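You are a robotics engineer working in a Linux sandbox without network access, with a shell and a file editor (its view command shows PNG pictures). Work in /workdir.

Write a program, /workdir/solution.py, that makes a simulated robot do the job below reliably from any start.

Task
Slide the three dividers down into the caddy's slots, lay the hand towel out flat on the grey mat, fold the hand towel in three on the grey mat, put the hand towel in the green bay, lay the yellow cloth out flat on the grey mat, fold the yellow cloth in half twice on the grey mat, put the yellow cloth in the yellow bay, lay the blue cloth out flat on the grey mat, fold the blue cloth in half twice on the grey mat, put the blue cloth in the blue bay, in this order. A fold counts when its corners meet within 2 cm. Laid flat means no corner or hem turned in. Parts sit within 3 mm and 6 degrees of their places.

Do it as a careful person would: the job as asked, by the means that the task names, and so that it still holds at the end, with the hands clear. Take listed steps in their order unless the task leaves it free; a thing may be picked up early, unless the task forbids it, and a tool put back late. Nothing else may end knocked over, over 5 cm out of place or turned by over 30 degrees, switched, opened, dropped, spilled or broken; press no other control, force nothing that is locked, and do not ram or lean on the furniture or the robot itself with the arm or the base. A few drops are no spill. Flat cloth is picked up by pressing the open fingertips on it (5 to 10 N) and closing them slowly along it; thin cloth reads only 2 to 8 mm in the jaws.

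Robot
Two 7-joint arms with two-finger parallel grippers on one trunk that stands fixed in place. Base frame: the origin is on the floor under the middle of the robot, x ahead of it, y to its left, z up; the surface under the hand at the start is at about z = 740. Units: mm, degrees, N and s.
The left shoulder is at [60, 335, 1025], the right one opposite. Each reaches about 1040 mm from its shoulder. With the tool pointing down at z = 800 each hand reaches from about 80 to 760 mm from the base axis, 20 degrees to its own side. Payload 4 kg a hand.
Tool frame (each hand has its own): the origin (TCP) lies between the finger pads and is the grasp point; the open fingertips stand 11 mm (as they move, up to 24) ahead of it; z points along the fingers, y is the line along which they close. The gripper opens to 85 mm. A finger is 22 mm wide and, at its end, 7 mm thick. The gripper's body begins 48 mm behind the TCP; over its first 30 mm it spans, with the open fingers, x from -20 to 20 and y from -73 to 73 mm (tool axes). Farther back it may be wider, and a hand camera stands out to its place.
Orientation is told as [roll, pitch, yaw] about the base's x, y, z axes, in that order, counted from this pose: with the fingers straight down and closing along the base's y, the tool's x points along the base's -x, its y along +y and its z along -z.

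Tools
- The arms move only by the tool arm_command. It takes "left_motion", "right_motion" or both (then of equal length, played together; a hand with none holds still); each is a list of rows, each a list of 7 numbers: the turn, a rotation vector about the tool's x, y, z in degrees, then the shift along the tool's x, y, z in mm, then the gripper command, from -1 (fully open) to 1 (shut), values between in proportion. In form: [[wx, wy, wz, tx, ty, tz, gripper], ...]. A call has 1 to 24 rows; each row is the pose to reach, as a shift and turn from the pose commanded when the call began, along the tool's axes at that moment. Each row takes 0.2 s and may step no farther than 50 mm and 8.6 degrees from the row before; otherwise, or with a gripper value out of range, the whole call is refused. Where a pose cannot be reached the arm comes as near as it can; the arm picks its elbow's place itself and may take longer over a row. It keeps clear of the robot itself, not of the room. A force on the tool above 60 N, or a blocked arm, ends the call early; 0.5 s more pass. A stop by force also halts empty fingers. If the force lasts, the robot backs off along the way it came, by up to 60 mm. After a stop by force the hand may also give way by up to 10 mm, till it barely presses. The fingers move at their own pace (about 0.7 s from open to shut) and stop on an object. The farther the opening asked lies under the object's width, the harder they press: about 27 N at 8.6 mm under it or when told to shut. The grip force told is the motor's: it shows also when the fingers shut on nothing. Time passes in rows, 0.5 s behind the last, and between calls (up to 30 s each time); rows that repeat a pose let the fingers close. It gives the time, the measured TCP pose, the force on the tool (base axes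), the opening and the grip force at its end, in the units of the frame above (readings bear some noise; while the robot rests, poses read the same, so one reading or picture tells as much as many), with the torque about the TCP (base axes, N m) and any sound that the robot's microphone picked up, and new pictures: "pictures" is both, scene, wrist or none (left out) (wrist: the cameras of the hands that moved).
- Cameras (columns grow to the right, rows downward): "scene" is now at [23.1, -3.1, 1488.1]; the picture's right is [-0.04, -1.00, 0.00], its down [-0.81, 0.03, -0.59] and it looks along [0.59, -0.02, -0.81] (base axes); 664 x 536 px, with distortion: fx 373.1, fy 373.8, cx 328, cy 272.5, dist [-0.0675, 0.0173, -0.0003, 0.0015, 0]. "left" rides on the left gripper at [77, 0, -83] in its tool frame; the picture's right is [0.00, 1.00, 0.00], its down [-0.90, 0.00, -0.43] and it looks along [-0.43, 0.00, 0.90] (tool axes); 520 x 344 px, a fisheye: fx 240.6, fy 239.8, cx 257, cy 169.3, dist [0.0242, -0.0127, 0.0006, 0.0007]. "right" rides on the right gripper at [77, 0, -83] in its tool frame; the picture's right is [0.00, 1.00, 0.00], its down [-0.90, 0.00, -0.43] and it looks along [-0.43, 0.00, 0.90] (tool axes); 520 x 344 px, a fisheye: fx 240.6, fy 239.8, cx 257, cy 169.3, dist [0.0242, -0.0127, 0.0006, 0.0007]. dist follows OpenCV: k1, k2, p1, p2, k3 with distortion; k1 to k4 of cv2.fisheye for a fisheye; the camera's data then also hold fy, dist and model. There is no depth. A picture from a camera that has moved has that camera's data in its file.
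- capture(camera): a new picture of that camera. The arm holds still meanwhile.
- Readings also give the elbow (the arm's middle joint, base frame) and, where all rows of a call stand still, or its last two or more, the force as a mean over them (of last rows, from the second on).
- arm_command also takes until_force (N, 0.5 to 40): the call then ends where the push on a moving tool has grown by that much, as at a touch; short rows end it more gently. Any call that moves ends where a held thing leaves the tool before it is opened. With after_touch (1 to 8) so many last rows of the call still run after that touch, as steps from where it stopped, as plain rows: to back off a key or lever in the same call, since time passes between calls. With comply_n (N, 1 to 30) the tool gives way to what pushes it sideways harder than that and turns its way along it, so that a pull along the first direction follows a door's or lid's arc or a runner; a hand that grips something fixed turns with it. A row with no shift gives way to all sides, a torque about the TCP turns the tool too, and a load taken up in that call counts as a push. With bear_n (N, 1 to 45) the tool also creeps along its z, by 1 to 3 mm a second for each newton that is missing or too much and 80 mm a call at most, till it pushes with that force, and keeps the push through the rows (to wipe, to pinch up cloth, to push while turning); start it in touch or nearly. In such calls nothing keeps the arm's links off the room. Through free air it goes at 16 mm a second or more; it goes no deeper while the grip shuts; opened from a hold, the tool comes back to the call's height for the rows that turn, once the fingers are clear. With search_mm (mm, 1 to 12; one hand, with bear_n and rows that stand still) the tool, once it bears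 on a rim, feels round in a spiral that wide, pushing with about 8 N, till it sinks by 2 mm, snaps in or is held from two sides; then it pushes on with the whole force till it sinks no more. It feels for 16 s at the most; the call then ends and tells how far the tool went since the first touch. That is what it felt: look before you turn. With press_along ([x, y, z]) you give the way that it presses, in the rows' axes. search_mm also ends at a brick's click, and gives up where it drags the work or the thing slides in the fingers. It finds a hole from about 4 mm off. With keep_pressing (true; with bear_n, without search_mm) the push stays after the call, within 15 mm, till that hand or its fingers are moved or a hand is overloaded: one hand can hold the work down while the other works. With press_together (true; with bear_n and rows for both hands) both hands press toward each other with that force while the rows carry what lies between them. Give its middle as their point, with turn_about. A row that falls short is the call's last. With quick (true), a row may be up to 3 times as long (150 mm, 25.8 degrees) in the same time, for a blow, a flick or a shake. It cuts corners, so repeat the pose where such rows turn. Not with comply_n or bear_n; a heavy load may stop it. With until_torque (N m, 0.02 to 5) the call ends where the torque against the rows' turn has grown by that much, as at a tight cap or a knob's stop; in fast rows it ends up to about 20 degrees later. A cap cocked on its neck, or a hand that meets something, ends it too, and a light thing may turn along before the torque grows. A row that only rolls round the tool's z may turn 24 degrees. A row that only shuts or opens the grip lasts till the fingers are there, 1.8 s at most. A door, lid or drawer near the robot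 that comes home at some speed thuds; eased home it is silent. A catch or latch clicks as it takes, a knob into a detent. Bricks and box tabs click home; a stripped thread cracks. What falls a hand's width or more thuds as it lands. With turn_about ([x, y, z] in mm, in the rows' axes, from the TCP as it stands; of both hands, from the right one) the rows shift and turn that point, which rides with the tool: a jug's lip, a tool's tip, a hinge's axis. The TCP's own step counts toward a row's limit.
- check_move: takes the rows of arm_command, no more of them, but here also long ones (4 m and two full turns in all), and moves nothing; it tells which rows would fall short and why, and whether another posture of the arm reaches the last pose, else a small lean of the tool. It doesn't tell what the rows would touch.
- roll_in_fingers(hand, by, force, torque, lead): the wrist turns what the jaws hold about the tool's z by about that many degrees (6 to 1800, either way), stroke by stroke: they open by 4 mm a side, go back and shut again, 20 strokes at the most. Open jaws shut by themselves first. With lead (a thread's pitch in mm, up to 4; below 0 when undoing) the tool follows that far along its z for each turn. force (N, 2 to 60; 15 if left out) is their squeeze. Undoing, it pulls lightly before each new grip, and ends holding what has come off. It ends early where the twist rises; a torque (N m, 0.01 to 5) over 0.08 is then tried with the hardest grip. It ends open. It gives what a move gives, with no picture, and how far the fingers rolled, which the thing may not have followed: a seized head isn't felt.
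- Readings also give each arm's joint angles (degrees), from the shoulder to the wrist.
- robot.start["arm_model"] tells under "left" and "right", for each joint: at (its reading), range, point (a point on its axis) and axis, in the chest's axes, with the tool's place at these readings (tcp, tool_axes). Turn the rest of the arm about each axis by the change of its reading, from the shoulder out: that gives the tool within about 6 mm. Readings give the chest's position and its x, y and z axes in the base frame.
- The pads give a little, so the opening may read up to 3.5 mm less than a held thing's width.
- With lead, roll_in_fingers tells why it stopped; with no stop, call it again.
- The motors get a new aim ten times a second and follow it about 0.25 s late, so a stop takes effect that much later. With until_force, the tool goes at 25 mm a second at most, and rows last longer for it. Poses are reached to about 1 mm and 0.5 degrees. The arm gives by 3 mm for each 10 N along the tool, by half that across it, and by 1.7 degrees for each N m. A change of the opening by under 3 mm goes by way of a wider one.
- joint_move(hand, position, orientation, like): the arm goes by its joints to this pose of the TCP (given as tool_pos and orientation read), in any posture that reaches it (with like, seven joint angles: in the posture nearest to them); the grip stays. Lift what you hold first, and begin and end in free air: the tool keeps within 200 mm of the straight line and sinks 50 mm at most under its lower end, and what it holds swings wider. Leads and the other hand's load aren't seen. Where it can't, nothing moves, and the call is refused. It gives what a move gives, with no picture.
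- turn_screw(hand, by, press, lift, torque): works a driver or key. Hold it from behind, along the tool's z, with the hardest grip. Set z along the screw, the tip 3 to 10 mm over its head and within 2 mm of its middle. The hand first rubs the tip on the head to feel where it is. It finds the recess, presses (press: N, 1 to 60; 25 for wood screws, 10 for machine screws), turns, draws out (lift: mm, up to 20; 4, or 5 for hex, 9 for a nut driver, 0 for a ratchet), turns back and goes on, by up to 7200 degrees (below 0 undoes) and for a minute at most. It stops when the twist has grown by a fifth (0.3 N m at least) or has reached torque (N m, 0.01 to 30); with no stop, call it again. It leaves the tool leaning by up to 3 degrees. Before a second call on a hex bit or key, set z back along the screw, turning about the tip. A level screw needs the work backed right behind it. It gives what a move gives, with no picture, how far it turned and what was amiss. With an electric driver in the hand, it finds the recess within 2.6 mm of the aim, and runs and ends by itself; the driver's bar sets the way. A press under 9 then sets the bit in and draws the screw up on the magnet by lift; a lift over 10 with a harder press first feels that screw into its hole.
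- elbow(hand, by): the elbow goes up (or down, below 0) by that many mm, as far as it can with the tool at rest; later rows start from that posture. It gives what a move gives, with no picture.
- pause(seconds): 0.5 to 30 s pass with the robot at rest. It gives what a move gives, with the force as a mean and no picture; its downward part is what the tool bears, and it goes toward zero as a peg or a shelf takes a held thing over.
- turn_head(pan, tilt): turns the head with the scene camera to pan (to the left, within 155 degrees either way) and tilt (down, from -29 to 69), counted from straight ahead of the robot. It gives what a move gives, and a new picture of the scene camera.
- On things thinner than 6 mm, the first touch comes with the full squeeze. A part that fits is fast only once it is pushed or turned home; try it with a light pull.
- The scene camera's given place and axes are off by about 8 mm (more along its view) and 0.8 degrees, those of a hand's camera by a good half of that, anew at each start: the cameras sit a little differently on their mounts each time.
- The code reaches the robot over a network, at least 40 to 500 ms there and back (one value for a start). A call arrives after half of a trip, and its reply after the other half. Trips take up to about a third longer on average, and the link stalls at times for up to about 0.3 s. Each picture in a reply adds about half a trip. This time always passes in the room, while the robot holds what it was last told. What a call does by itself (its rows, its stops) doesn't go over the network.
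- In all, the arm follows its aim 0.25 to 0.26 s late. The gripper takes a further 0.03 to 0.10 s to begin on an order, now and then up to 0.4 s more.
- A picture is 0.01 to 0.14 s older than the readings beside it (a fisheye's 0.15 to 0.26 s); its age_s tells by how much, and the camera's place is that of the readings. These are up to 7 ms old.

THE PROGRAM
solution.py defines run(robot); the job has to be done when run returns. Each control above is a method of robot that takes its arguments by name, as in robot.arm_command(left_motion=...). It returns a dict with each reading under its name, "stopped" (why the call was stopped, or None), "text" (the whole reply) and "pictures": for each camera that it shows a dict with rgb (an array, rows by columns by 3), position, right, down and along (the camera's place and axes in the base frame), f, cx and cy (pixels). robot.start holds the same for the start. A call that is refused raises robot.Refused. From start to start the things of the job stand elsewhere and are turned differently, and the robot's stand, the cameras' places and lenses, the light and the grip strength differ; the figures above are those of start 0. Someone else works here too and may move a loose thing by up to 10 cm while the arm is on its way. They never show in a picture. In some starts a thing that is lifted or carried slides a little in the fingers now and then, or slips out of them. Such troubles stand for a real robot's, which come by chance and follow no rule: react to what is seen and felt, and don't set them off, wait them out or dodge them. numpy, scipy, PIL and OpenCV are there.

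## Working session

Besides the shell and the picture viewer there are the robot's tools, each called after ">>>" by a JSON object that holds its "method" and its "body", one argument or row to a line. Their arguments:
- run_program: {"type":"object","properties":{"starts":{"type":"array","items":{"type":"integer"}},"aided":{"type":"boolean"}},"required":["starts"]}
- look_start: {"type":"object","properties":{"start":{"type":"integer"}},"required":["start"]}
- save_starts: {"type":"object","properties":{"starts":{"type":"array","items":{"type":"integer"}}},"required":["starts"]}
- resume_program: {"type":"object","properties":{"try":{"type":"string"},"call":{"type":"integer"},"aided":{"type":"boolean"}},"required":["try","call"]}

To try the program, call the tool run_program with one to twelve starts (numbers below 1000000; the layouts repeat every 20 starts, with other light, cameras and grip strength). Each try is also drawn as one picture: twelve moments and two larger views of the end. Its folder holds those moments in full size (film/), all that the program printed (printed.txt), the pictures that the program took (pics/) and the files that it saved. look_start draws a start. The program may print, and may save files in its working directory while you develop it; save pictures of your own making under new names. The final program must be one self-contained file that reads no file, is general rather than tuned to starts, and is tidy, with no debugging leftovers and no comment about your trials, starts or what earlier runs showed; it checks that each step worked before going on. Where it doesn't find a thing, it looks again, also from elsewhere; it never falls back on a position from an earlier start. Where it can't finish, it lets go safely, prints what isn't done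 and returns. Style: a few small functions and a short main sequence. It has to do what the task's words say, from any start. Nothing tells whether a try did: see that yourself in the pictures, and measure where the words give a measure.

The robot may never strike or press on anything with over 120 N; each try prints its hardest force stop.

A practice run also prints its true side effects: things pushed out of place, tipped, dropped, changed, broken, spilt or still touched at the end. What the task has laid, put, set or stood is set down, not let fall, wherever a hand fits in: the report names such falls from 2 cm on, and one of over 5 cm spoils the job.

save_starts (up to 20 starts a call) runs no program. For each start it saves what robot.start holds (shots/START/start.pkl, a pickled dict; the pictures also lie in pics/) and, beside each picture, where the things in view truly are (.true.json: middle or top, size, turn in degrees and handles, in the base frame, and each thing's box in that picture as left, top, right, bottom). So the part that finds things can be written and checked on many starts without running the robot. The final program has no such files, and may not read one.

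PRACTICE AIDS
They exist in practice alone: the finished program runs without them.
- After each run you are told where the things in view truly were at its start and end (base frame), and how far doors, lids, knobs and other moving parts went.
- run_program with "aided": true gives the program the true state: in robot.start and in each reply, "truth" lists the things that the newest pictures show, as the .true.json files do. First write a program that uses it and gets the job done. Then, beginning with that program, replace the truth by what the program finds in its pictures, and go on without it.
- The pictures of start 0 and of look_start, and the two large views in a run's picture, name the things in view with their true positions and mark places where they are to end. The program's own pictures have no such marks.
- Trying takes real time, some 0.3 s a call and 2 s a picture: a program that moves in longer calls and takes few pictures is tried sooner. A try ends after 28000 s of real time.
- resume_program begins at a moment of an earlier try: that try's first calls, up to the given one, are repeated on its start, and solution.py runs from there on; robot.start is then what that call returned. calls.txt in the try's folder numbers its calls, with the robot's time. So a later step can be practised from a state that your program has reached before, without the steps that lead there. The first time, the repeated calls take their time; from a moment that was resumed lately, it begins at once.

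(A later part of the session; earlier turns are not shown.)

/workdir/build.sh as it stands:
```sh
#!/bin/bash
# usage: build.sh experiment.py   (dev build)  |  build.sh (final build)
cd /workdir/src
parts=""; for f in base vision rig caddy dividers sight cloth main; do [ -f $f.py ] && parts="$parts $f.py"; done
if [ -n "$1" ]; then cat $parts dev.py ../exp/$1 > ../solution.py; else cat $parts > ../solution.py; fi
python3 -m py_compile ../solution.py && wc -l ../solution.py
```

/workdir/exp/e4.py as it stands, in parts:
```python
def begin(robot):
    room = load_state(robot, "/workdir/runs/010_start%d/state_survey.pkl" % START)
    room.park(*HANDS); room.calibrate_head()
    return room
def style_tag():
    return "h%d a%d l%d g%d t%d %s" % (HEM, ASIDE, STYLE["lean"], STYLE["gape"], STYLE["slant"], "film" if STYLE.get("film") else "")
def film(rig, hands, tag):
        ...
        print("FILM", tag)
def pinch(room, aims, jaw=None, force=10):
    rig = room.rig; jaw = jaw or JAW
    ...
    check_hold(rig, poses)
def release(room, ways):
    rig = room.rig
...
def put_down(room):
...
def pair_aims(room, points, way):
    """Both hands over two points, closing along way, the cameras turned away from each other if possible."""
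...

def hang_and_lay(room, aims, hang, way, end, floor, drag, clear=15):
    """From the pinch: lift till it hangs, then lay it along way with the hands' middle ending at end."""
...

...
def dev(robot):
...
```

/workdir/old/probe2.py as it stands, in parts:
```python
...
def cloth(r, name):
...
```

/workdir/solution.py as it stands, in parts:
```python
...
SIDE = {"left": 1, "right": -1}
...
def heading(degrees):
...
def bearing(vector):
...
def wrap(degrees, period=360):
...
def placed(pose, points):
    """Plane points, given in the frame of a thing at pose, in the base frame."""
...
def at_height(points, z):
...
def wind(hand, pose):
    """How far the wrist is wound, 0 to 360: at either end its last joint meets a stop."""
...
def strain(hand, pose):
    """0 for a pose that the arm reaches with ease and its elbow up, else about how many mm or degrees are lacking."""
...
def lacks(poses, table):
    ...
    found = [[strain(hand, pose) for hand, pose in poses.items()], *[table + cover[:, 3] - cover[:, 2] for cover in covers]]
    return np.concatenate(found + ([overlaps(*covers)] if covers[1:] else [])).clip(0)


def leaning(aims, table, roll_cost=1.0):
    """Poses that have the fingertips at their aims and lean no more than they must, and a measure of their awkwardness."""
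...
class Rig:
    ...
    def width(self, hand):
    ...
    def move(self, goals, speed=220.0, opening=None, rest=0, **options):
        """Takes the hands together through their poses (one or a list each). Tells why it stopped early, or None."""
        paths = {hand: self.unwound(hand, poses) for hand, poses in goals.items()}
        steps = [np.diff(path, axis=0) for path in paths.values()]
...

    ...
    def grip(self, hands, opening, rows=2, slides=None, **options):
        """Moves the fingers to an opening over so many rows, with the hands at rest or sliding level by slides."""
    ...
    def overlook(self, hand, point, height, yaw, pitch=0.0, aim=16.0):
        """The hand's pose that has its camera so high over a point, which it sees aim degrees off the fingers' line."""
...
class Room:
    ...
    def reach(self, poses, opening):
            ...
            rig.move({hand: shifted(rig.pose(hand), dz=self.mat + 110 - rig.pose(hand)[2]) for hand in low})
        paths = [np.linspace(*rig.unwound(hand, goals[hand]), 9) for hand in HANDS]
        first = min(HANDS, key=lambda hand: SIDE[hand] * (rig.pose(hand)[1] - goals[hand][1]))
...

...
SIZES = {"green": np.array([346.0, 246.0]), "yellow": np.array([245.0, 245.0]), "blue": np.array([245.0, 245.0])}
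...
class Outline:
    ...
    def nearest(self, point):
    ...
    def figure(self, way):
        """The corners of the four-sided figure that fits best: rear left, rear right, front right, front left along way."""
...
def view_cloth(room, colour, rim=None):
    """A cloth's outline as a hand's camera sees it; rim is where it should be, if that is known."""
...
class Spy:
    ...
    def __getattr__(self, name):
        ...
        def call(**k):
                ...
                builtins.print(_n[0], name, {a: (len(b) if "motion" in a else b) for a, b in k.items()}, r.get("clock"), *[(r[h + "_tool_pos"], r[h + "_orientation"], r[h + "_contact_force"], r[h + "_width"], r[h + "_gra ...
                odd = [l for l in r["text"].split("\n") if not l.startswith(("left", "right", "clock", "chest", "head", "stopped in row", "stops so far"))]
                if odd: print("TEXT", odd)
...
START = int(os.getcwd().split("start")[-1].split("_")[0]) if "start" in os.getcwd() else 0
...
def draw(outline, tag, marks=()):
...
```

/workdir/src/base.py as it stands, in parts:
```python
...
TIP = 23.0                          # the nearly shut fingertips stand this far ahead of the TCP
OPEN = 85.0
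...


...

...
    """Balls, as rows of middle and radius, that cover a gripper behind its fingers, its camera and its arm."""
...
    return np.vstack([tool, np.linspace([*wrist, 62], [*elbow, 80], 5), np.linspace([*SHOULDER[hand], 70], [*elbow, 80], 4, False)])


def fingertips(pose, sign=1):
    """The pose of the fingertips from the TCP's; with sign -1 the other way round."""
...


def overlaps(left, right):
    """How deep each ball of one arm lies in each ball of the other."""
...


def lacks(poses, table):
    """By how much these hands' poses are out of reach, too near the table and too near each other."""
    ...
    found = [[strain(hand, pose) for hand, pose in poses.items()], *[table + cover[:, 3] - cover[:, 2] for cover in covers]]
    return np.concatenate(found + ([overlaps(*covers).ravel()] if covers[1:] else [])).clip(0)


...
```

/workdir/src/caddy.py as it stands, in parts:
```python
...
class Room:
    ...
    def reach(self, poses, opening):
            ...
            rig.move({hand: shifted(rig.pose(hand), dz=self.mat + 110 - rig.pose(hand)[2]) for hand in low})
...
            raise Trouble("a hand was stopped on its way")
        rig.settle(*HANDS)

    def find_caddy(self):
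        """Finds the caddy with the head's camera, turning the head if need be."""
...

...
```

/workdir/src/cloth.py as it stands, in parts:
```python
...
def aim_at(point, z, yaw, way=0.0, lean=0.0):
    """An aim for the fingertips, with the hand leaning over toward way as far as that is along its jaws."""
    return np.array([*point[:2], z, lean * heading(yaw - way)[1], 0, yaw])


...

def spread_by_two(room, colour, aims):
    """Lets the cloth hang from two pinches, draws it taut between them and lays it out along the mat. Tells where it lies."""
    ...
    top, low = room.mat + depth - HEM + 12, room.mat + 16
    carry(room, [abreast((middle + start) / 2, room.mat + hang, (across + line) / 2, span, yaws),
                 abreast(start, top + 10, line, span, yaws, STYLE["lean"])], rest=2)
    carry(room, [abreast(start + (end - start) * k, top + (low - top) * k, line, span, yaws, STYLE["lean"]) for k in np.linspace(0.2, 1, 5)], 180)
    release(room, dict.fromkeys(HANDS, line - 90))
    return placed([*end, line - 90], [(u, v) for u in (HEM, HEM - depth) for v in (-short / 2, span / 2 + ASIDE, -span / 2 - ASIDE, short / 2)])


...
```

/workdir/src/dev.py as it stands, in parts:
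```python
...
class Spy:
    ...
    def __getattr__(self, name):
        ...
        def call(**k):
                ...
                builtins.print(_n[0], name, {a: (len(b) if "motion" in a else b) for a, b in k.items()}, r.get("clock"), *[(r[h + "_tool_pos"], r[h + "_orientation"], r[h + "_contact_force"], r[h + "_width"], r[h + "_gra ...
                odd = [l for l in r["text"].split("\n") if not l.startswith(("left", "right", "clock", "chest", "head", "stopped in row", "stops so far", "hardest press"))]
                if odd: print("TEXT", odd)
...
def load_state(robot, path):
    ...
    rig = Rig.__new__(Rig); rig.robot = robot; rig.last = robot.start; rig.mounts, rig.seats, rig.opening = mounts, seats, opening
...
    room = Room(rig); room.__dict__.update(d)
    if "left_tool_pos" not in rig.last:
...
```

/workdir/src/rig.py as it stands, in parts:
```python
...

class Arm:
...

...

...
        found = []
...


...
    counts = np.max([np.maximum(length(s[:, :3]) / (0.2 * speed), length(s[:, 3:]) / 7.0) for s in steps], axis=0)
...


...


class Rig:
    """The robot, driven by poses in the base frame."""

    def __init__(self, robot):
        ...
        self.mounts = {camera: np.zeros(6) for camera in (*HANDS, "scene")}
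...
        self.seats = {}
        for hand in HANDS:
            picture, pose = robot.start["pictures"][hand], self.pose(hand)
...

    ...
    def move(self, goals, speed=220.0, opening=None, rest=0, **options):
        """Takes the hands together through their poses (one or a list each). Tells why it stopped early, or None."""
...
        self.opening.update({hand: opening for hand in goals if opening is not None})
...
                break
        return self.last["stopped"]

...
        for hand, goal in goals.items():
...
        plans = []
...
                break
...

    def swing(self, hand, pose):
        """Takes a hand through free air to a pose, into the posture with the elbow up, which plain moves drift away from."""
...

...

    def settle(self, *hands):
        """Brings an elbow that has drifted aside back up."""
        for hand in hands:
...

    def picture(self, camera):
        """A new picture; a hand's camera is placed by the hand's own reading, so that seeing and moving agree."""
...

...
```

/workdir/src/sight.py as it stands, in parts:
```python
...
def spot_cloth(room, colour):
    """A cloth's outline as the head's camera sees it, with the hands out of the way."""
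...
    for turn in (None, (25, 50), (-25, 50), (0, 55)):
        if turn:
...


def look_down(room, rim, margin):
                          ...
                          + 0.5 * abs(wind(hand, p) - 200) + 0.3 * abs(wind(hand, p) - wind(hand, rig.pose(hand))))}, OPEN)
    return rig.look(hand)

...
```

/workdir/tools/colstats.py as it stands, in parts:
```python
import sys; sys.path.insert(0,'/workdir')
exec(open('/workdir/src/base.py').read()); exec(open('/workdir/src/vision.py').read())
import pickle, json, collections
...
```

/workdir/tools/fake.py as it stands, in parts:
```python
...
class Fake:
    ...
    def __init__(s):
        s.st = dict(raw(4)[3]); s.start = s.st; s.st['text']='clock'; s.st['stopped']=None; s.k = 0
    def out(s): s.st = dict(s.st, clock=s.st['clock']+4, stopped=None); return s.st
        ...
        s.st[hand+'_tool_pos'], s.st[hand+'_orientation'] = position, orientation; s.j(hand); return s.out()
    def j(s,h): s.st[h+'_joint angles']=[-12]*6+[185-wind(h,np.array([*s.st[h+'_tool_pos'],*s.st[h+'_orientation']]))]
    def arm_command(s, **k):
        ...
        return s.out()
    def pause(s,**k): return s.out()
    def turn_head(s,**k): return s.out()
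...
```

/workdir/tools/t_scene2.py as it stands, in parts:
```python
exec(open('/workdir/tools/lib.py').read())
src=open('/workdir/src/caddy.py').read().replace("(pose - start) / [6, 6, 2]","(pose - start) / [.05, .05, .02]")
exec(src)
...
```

```bash
cd /workdir
python3 - <<'E'
import re
b=open('src/base.py').read()
old=b[b.index('def balls('):b.index('def fingertips(')]
new='''def balls(hand, pose, elbow=None):
    """Balls, as rows of middle and radius, that cover a gripper behind its fingers, its camera and its arm."""
    wrist, raised = limbs(hand, pose)
    elbow = raised if elbow is None else elbow
    tool = np.column_stack([pose[:3] + GRIPPER[:, :3] @ tool_axes(pose).T, GRIPPER[:, 3]])
    return np.vstack([tool, np.linspace([*wrist, 62], [*elbow, 80], 5), np.linspace([*SHOULDER[hand], 70], [*elbow, 80], 4, False)])


'''
b=b.replace(old,new)
b=b.replace('''OPEN = 85.0
''','''OPEN = 85.0
GRIPPER = np.array([(0, 0, 0, 22), (0, 45, -55, 28), (0, -45, -55, 28), (77, 0, -85, 35), (0, 0, -110, 48), (-42, 0, -122, 28),
                    (55, 0, -170, 42), (0, 0, -175, 52), (0, 0, -240, 58)], float)       # balls in the tool's frame
''')
old=b[b.index('def overlaps('):b.index('def lacks(')]
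b=b.replace(old,'''def overlaps(left, right):
    """How deep each ball of one arm lies in each ball of the other."""
    left, right = left[..., :, None, :], right[..., None, :, :]
    return left[..., 3] + right[..., 3] - length(left[..., :3] - right[..., :3])


''').replace("[overlaps(*covers)]","[overlaps(*covers).ravel()]")
open('src/base.py','w').write(b)

r=open('src/rig.py').read()
r=r.replace('''class Rig:
''','''class Arm:
    """An arm's joints, for foreseeing where its elbow goes."""

    def __init__(self, model, chest):
        self.zero, self.axes, self.tool = np.array(model["at"]), np.array(model["axis"]), np.array(model["tool_axes"]).T
        self.links = np.diff([*model["point"], model["tcp"]], axis=0, prepend=[np.negative(chest)])

    def elbows(self, angles, poses):
        """The elbow's places as the tool goes through these poses with the least turning of the joints."""
        found = []
        for pose in np.repeat(poses, 2, axis=0):
            frames = [np.eye(3)]
            for turn in Rotation.from_rotvec(self.axes * (angles - self.zero)[:, None], degrees=True).as_matrix():
                frames.append(frames[-1] @ turn)
            points = np.einsum("nij,nj->ni", frames, self.links).cumsum(0)
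            axes = np.einsum("nij,nj->ni", frames[:-1], self.axes)
            rates = np.vstack([np.cross(axes, points[-1] - points[:-1]).T / 300, axes.T])
            error = [*(pose[:3] - points[-1]) / 300, *Rotation.from_matrix(tool_axes(pose) @ (frames[-1] @ self.tool).T).as_rotvec()]
            angles = angles + np.degrees(rates.T @ np.linalg.solve(rates @ rates.T + 2e-3 * np.eye(6), error)).clip(-12, 12)
            found.append(points[3])
        return found[1::2]


def in_steps(paths, speed):
    """Paths of equally many poses, cut into steps that take one row each."""
    steps = [np.diff(path, axis=0) for path in paths]
    counts = np.max([np.maximum(length(s[:, :3]) / (0.2 * speed), length(s[:, 3:]) / 7.0) for s in steps], axis=0)
    marks = np.concatenate([[0], *[i + np.arange(1, n + 1) / n for i, n in enumerate(np.ceil(counts - 0.02).clip(1))]])
    return [np.column_stack([np.interp(marks, range(len(path)), column) for column in path.T]) for path in paths]


def schedule(costs):
    """The cheapest way from the first corner of a table to the last, going on by a row, a column or both; and its cost."""
    best = {(0, 0): (0.0, [(0, 0)])}
    for i, j in list(np.ndindex(costs.shape))[1:]:
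        cost, way = min((best[at] for at in ((i - 1, j - 1), (i - 1, j), (i, j - 1)) if at in best), key=lambda b: b[0])
        best[i, j] = cost + costs[i, j], way + [(i, j)]
    return best[costs.shape[0] - 1, costs.shape[1] - 1]


class Rig:
''')
r=r.replace('''        self.seats = {}
''','''        self.arms = {hand: Arm(robot.start["arm_model"][hand], robot.start["chest position"]) for hand in HANDS}
        self.seats = {}
''')
old=r[r.index('        paths = {hand: self.unwound(hand, poses) for hand, poses in goals.items()}'):r.index('    def swing(')]
r=r.replace(old,'''        paths = dict(zip(goals, in_steps([self.unwound(hand, poses) for hand, poses in goals.items()], speed)))
        count = len(paths[next(iter(goals))]) - 1
        order = np.arange(1, count + rest + 1).clip(0, count)
        self.opening.update({hand: opening for hand in goals if opening is not None})
        for part in np.array_split(order, -(-len(order) // 24)):
            if self.command({hand: self.rows(hand, path[part]) for hand, path in paths.items()}, **options):
                break
        return self.last["stopped"]

    def route(self, goals):
        """Poses, row by row, that take both hands to their goals past each other; and how near that brings the arms."""
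        options = {hand: [] for hand in HANDS}
        for hand, goal in goals.items():
            ends = self.pose(hand), goal
            asides = [shifted(end, *unit(PARK[hand][:2] - end[:2]) * min(length(PARK[hand][:2] - end[:2]), 160), 30) for end in ends]
            for poses in ([goal], [asides[0], goal], [asides[1], goal], [*asides, goal]):
                path, = in_steps([self.unwound(hand, poses)], 240)
                elbows = self.arms[hand].elbows(np.array(self.last[hand + "_joint angles"]), path)
                options[hand].append((path, np.array([balls(hand, *step) for step in zip(path, elbows)])))
        plans = []
        for (left, left_balls), (right, right_balls) in product(*options.values()):
            depth = overlaps(left_balls[:, None], right_balls[None]).max((2, 3))
            cost, way = schedule(1 + ((depth + 25).clip(0) / 12) ** 2)
            i, j = np.transpose(way)
            plans.append((cost, {"left": left[i[1:]], "right": right[j[1:]]}, depth[i, j].max() - max(depth[0, 0], 0)))
            if depth[i, j].max() < -25:
                break
        return min(plans, key=lambda plan: plan[0])[1:]

''')
old=r[r.index('    def settle('):r.index('    def picture(')]
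r=r.replace(old,'''    def settle(self, *hands):
        """Brings an elbow that has drifted aside back up."""
        for hand in hands:
            sunk = limbs(hand, self.pose(hand))[1][2] - self.last[hand + "_elbow"][2]
            if sunk > 25:
                self.last = self.robot.elbow(hand=hand, by=float(sunk))

''')
open('src/rig.py','w').write(r)

c=open('src/caddy.py').read()
old=c[c.index('        paths = [np.linspace(*rig.unwound(hand, goals[hand]), 9) for hand in HANDS]'):c.index('    def find_caddy(')]
c=c.replace(old,'''        paths, depth = rig.route(goals)
        if depth > 5:
            print("ROUTE", round(depth), [rig.pose(hand) for hand in HANDS], goals)
        if depth > 20:
            raise Trouble("the arms are in each other's way")
        if rig.move(paths, 245, opening, rest=1):
            raise Trouble("a hand was stopped on its way")
        rig.settle(*HANDS)

''')
open('src/caddy.py','w').write(c)
s=open('src/sight.py').read()
s=s.replace("    rig.settle(*HANDS)\n    return rig.look(hand)","    return rig.look(hand)").replace('''    room.park(*HANDS)
    for turn in (None, (25, 50)''','''    room.reach(PARK, OPEN)
    for turn in (None, (25, 50)''')
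open('src/sight.py','w').write(s)
d=open('src/dev.py').read()
d=d.replace("    room = Room(rig); room.__dict__.update(d)","    rig.arms = {hand: Arm(robot.start['arm_model'][hand], robot.start['chest position']) for hand in HANDS}\n    room = Room(rig); room.__dict__.update(d)")
d=d.replace('"stopped in row", "stops so far"))]','"stopped in row", "stops so far", "hardest press"))]')
open('src/dev.py','w').write(d)
E
grep -n "settle\|\.rows(" src/*.py | grep -v "def "; cat > /tmp/t.py <<'E'
import pickle,glob,time
exec(open('/workdir/src/base.py').read()); exec(open('/workdir/src/vision.py').read()); exec(open('/workdir/src/rig.py').read())
np.set_printoptions(suppress=True,precision=0,linewidth=200)
class R: start=pickle.load(open(glob.glob('/workdir/shots/*/start.pkl')[0],'rb'))
rig=Rig(R); print([k for k in R.start if 'chest' in k], rig.arms['left'].elbows(np.array(rig.last['left_joint angles']),[rig.pose('left')]), rig.last['left_elbow'], limbs('left',rig.pose('left')))
def case(l,ql,r,qr,goals):
    rig.last=dict(rig.last,left_tool_pos=l[:3],left_orientation=l[3:],right_tool_pos=r[:3],right_orientation=r[3:]); rig.last['left_joint angles']=ql; rig.last['right_joint angles']=qr
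    cover=[balls(h,rig.pose(h),rig.arms[h].elbows(np.array(q,float),[rig.pose(h)])[0]) for h,q in zip(HANDS,(ql,qr))]
    o=overlaps(*cover); t=time.time(); p,d=rig.route(goals); print('now',o.max().round(),np.unravel_index(o.argmax(),o.shape),'route',len(p['left']),round(d),round(time.time()-t,2))
G={'left':np.array([380,200,1000,0,10,150.]),'right':STANDBY}
case([412,272,884,-30,-6,-85],[-35,70,-84,90,42,96,-146],[431,184,874,30,-10,99],[43,77,3,9,-29,113,-127],G)
case([495,181,866,-19,-3,-90],[-18,77,-92,78,59,102,-152],[493,82,862,21,-2,89],[40,61,11,43,-23,93,-121],G)
case([530,82,866,-35,0,-180],[41,57,-2,59,27,90,-49],[355,24,892,-28,0,-150],[-5,46,-60,104,17,43,-26],G)
case([529,17,871,-34,0,-180],[40,64,-19,43,38,102,-55],[347,-44,901,-26,0,-138],[-13,44,-63,105,16,52,-10],G)
case([409,233,809,-2,-4,125],[-19,46,-58,117,55,54,-16],[324,164,871,0,-10,-55],[58,48,-18,70,24,72,45],G)
case([336,140,850,-5,-1,118],[29,22,-12,124,17,35,7],[458,197,847,-11,-3,-64],[48,82,-95,11,90,110,55],G)
case([348,159,848,-4,-1,110],[19,22,-19,125,21,34,16],[491,196,848,-8,-1,-70],[48,75,-15,12,12,100,58],G)
case([532,86,779,-4,0,-177],[-134,-53,-145,85,-30,54,-6],[318,75,784,4,0,2],[41,44,-23,101,22,37,107],G)
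E
python3 /tmp/t.py
```

```text
src/caddy.py:133:        rig.settle(*HANDS)
src/rig.py:87:            if self.command({hand: self.rows(hand, path[part]) for hand, path in paths.items()}, **options):
['chest position', 'chest axes'] [array([ 209.,  403., 1412.])] [209.3, 403.7, 1409.4] (array([ 440.,  611., 1367.]), array([ 189.,  429., 1415.]))
now 22.0 (np.int64(5), np.int64(5)) route 34 0 1.15
now 29.0 (np.int64(5), np.int64(5)) route 35 0 1.09
now 51.0 (np.int64(10), np.int64(9)) route 22 0 0.5
now 53.0 (np.int64(10), np.int64(9)) route 20 0 0.43
now 15.0 (np.int64(4), np.int64(1)) route 10 0 0.27
now 21.0 (np.int64(8), np.int64(12)) route 10 0 0.28
now 15.0 (np.int64(9), np.int64(11)) route 11 0 0.3
now 34.0 (np.int64(12), np.int64(10)) route 9 0 0.31
```

```bash
cd /workdir && python3 - <<'E'
c=open('src/cloth.py').read()
c=c.replace('''    """An aim for the fingertips, with the hand leaning over toward way as far as that is along its jaws."""
    return np.array([*point[:2], z, lean * heading(yaw - way)[1], 0, yaw])''','''    """An aim for the fingertips, with the hand leaning over toward way."""
    return np.array([*point[:2], z, *lean * heading(yaw - way)[::-1], yaw])''')
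c=c.replace('''    carry(room, [abreast((middle + start) / 2, room.mat + hang, (across + line) / 2, span, yaws),
                 abreast(start, top + 10, line, span, yaws, STYLE["lean"])], rest=2)
''','''    carry(room, [abreast((middle + start) / 2, room.mat + hang, (across + line) / 2, span, yaws),
                 abreast(start, top + 30, line, span, yaws, 10)], rest=0 if STYLE.get("shake") else 2)
    if STYLE.get("shake"):
        shake(rig, line - 90, STYLE["shake"])
''').replace('''carry(room, [abreast(start + (end - start) * k, top + (low - top) * k, line, span, yaws, STYLE["lean"]) for k in np.linspace(0.2, 1, 5)], 180)''',
'''carry(room, [abreast(start + (end - start) * k, top + (low - top) * k, line, span, yaws, STYLE["lean"] * (0.3 + 0.7 * k)) for k in np.linspace(0, 1, 6)], 180)''')
c=c.replace('''def spread_by_two(''','''def shake(rig, way, size):
    """Shakes hanging cloth to and fro along way, which throws tucked hems open."""
    rows = {hand: [[0, 0, 0, *map(float, k * size * np.append(heading(way), 0) @ tool_axes(rig.pose(hand))), 1]
                   for k in (1, -1, 1, -1, 1, -1, 0, 0, 0, 0)] for hand in HANDS}
    rig.command(rows, quick=True)


def spread_by_two(''')
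open('src/cloth.py','w').write(c)
e=open('exp/e4.py').read()
head=e[:e.index('def pinch(')].replace('"film" if STYLE.get("film") else ""','"sh%d" % STYLE.get("shake", 0)')
keep=e[e.index('def release('):e.index('def hang_and_lay(')]
open('exp/e5.py','w').write(head+keep+'''
def shut_on(room, aims, poses, jaw, force):
    rig = room.rig; low = -0.0022 * max(jaw ** 2 - 2500, 0)
    if rig.move({hand: shifted(pose, dz=26 + low) for hand, pose in poses.items()}, 120):
        raise Trouble("a hand was stopped on its way to the cloth")
    rig.move({hand: shifted(pose, dz=1 + low) for hand, pose in poses.items()}, 25, until_force=5)
    rig.grip(poses, jaw, rows=3, bear_n=force)
    inward = {hand: np.sign(round(aim[3], 3)) * heading(aim[5] + 90) for hand, aim in aims.items()}
    for _ in range(3):
        rig.opening.update({hand: min(rig.width(hand), jaw) for hand in poses})
        rows = max(int(max(rig.opening[hand] for hand in poses) / 4.5), 1)
        if not rig.grip(poses, 0, rows, {hand: way * rig.opening[hand] / 2 for hand, way in inward.items()}, bear_n=force):
            break
    shut = {h: rig.width(h) for h in poses}
    rig.move({hand: shifted(rig.pose(hand), dz=13) for hand in poses}, 60, rest=1)
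    for h in poses: print("PINCH", h, "tilt", poses[h][3:5], "shut", shut[h], "lifted", rig.width(h))
    room.sides = {**getattr(room, "sides", {}), **{hand: np.sign(aim[3]) for hand, aim in aims.items()}}
    check_hold(rig, poses)
def pinch(room, aims, jaw=None, force=10):
    jaw = jaw or JAW
    poses = leaning(aims, room.mat, 20)[0]
    room.reach({hand: shifted(pose, dz=60) for hand, pose in poses.items()}, jaw)
    shut_on(room, aims, poses, jaw, force)

def hang_and_lay(room, hands, hang, way, end, drag, tilt=None):
    rig = room.rig
    now = tips(rig, hands); middle = np.mean([a[:2] for a in now.values()], 0)
    turn = wrap(way - (next(iter(now.values()))[5] + 90), 180)
    def at(point, z, lean=0.0, turn=turn, k=1.0):
        aims = {hand: aim_at(placed([*point, turn], a[:2] - middle), z, a[5] + turn, way, lean) for hand, a in now.items()}
        if tilt:
            for a in aims.values(): a[3:5] += aim_at(a, 0, a[5], tilt[0] + turn, tilt[1] * k)[3:5]
        return aims
    start = end - (hang + drag) * heading(way)
    high = room.mat + hang + 20
    carry(room, [at(middle, room.mat + hang * 0.6, 0, 0, 0.5), at(middle, high, 0, 0), at(start, high, 10)], 120, rest=2)
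    rig.picture("scene")
    carry(room, [at(start + (end - start) * k, room.mat + hang + 8 + (18 - hang - 8) * k, STYLE["lean"] * (0.3 + 0.7 * k), turn, 1 - k) for k in (0, 0.25, 0.5, 0.75, 1)], 110, rest=1)
    release(room, dict.fromkeys(hands, way))

def one_hand(room, point, way, roll=0.0):
    plans = [(strain(hand, fingertips(aim_at(point, room.mat, yaw), -1)) + 0.02 * abs(wind(hand, aim_at(point, 0, yaw)) - 183)
              + 0.02 * length(point - SHOULDER[hand][:2]), hand, yaw) for hand, yaw in product(HANDS, (way + 90, way - 90))]
    _, hand, yaw = min(plans)
    return {hand: aim_at(point, room.mat, yaw, way, roll)}

def fold_by_middle(room, outline, way, jaw, kind="two", force=10):
    rig = room.rig
    rear_left, rear_right, front_right, front_left = outline.figure(way)
    left, right = (rear_left + front_left) / 2, (rear_right + front_right) / 2
    across, way = unit(left - right), bearing(left - right) - 90
    half = (length(rear_left - front_left) + length(rear_right - front_right)) / 4
    hang, lay_way, tilt = half - jaw / 2, 90 * round(way / 90), None
    if kind in ("two", "seq"):
        cost, aims = pair_aims(room, [left - 15 * across, right + 15 * across], way)
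    else:
        aims = one_hand(room, right + {"mid": 58, "off": 40, "end": 20}[kind] * across, way)
        hang, tilt = hang + {"mid": 12, "off": 25, "end": 45}[kind], {"end": (way + 90, 30), "off": (way + 90, 12)}.get(kind)
    print("MIDDLE", kind, jaw, force)
    draw(outline, "M %s j%d f%d l%d" % (kind, jaw, force, STYLE["lean"]), aims.values())
    if kind == "seq":
        first, second = sorted(aims, key=lambda h: length(aims[h][:2] - right))
        pinch(room, {first: aims[first]}, jaw, force)
        held = tips(rig, [first])[first]
        rig.move({first: fingertips(aim_at(held, room.mat + 16, held[5], way - 90, 24), -1)}, 100)
        pose = fingertips(aims[second], -1)
        rig.move({second: [shifted(pose, *90 * across, 90), shifted(pose, dz=50)]}, 220, jaw)
        shut_on(room, {second: aims[second]}, {second: pose}, jaw, force)
    else:
        pinch(room, aims, jaw, force)
    end = np.mean([a[:2] for a in aims.values()], 0) + (half / 2 - jaw / 2 + 10) * heading(lay_way)
    hang_and_lay(room, list(aims), hang, lay_way, end, 35, tilt)
    middle = (left + right) / 2
    return placed([*middle, lay_way], [(u, v) for u in (half / 2 + 20, -half / 2 - 10) for v in (-length(left - right) / 2, length(left - right) / 2)])

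def mock_stow(room, outline, kind, hem, diamond):
    globals().update(HEM=hem, JAW=hem + 12)
    rear_left, rear_right, front_right, front_left = figure = outline.figure(0)
    across, outward = unit(front_left - front_right), bearing(front_left - front_right) - 90
    depth = length(front_left + front_right - rear_left - rear_right) / 2
    if kind == "corner":
        corner = figure[figure[:, 0].argmax()] if diamond else front_right
        outward = bearing(corner - figure.mean(0)); edges = [(outline.nearest(corner), outward)]; depth = 174
    elif kind == "one":
        edges = [(outline.nearest((front_left + front_right) / 2), outward)]
    else:
        edges = [(outline.nearest(p), outward) for p in (front_left - 13 * across, front_right + 13 * across)]
    cost, aims = plan_pinch(room, edges, lambda a: a)
    print("STOW", kind, hem, round(cost, 1)); draw(outline, "S %s h%d" % (kind, hem), aims.values())
    pinch(room, aims)
    way = (0 if diamond else -45) if kind == "corner" else 0
    middle = np.array([420, np.clip(outline.middle[1], 150, 220)])
    hang_and_lay(room, list(aims), depth - hem + (10 if kind == "one" else 0), way, middle + (depth / 2 - hem) * heading(way), 40 if kind == "corner" else 15)
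    return middle + 70 * np.array([(1, 1), (1, -1), (-1, 1), (-1, -1)])

def side_look(room, o):
    rig = room.rig
    room.reach({"left": rig.overlook("left", at_height(o.middle + (-15, 45), room.mat), 115, -80, -28, 16)}, OPEN)
    im = cv2.resize(rig.picture("left")["rgb"][40:260, 150:370, ::-1], (440, 440), interpolation=cv2.INTER_CUBIC)
    cv2.putText(im, "%d:%d" % (START, _n[0]), (5, 25), 0, 0.9, (255, 255, 255), 2); cv2.imwrite("o/%04d.png" % _n[0], im)

def dev(robot):
    room = begin(robot); rig = room.rig; rng = np.random.default_rng(START + 16)
    colour = "yellow" if START % 2 else "blue"; turn = [START]
    def style():
        hem = float(rng.choice([42, 50]))
        globals().update(HEM=hem, JAW=hem + 8, ASIDE=15.0)
        STYLE.update(stay=True, lean=int(rng.choice([35, 45])), gape=30, stroke=0, slant=4, film=False, shake=int(rng.choice([0, 30, 55])))
    def folded(rim, sides, limit):
        o = view_cloth(room, colour, rim)
        excess, misfit = measures(o, 0, sides)
        print("FOLDED?", excess, round(misfit, 1))
        if sides[0] < 200:
            draw(o, "bundle"); side_look(room, o)
        if excess.max() > limit or excess.min() < -limit - 12 or misfit > limit + 3:
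            draw(o, "bad fold"); raise Trouble("bad fold")
        return o
    rim = None
    while _clock[0] < 700:
        try:
            o = view_cloth(room, colour, rim); rim = o.rim
            flat = lies_flat(colour, o); style()
            excess, misfit = measures(o, 90, SIZES[colour]); share = o.area / SIZES[colour].prod()
            if not (share > 0.93 and np.abs(excess).max() < 12 and misfit < 18):
                rim = spread_step(room, colour, o, rng); continue
            STYLE["lean"] = 30
            o = folded(fold_by_middle(room, o, -90, 48), (245, 123), 14)
            turn[0] += 1; kind = ["two", "seq", "mid", "off", "end"][turn[0] % 5]
            o = folded(fold_by_middle(room, o, 0, 66, kind, int(rng.choice([12, 20]))), (123, 123), 20)
            for _ in range(2):
                STYLE["lean"] = 18
                how = "corner" if kind == "end" else str(rng.choice(["two", "one", "corner"]))
                o = folded(mock_stow(room, o, how, float(rng.choice([48, 58])), kind == "end"), (123, 123), 18)
            rim = o.rim
        except Trouble as t:
            print("trouble:", t); put_down(room); rim = None
''')
f=open('tools/fake.py').read()
f=f.replace("s.st = dict(raw(4)[3]); s.start = s.st;","s.st = dict(raw(4)[3]); s.st['arm_model']=pickle.load(open(glob.glob('/workdir/shots/*/start.pkl')[0],'rb'))['arm_model']; s.start = s.st;")
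f=f.replace("s.st[h+'_joint angles']=[-12]*6+[","s.st[h+'_joint angles']=[-SIDE[h]*bearing(np.array(s.st[h+'_tool_pos'][:2])-SHOULDER[h][:2])-10,35,-12,85,5,60]+[").replace("    def pause(s","    def elbow(s,**k): return s.out()\n    def pause(s")
open('tools/fake.py','w').write(f)
E
./build.sh e5.py; sed -i -e 's/colour = "yellow" if START % 2 else "blue"/colour = "yellow"/; s/if excess.max() > limit or.*:/if False:/; s/_clock\[0\] < 700/_clock[0] < 1500/' solution.py; timeout 500 python3 tools/fake.py 010_start208 80 2>&1 | tail -5; grep -v "PINCH\|FLAT\|FOLDED\|RELEASE" /tmp/fake_start208/log.txt | cut -c1-160 | head -40; ./build.sh e5.py
```

```text
1662 ../solution.py
[2 17s r11] MIDDLE two 48 10
[13 61s r14] MIDDLE end 66 12
[25 109s r16] STOW corner 48.0 0.3
[39 165s r19] STOW corner 58.0 0.3
[55 229s r23] MIDDLE two 48 10
[66 273s r26] MIDDLE two 66 20
[80 329s r29] STOW two 58.0 0.9
[94 385s r32] STOW one 48.0 0.0
[110 449s r36] MIDDLE two 48 10
[121 493s r39] MIDDLE seq 66 12
[142 577s r41] STOW corner 48.0 0.3
[156 633s r44] STOW two 48.0 0.9
[172 697s r48] MIDDLE two 48 10
[183 741s r50] MIDDLE mid 66 12
[195 789s r53] STOW two 58.0 0.9
[209 845s r55] STOW corner 48.0 0.3
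[225 909s r58] MIDDLE two 48 10
[236 953s r60] MIDDLE off 66 20
[248 1001s r62] STOW one 58.0 0.0
[262 1057s r65] STOW two 48.0 0.9
[278 1121s r68] MIDDLE two 48 10
[289 1165s r71] MIDDLE end 66 20
[301 1213s r72] STOW corner 48.0 0.3
[315 1269s r75] STOW corner 58.0 0.3
[331 1333s r78] MIDDLE two 48 10
[342 1377s r81] MIDDLE two 66 12
[356 1433s r83] STOW one 48.0 0.0
[370 1489s r85] STOW corner 58.0 0.3
1662 ../solution.py
```

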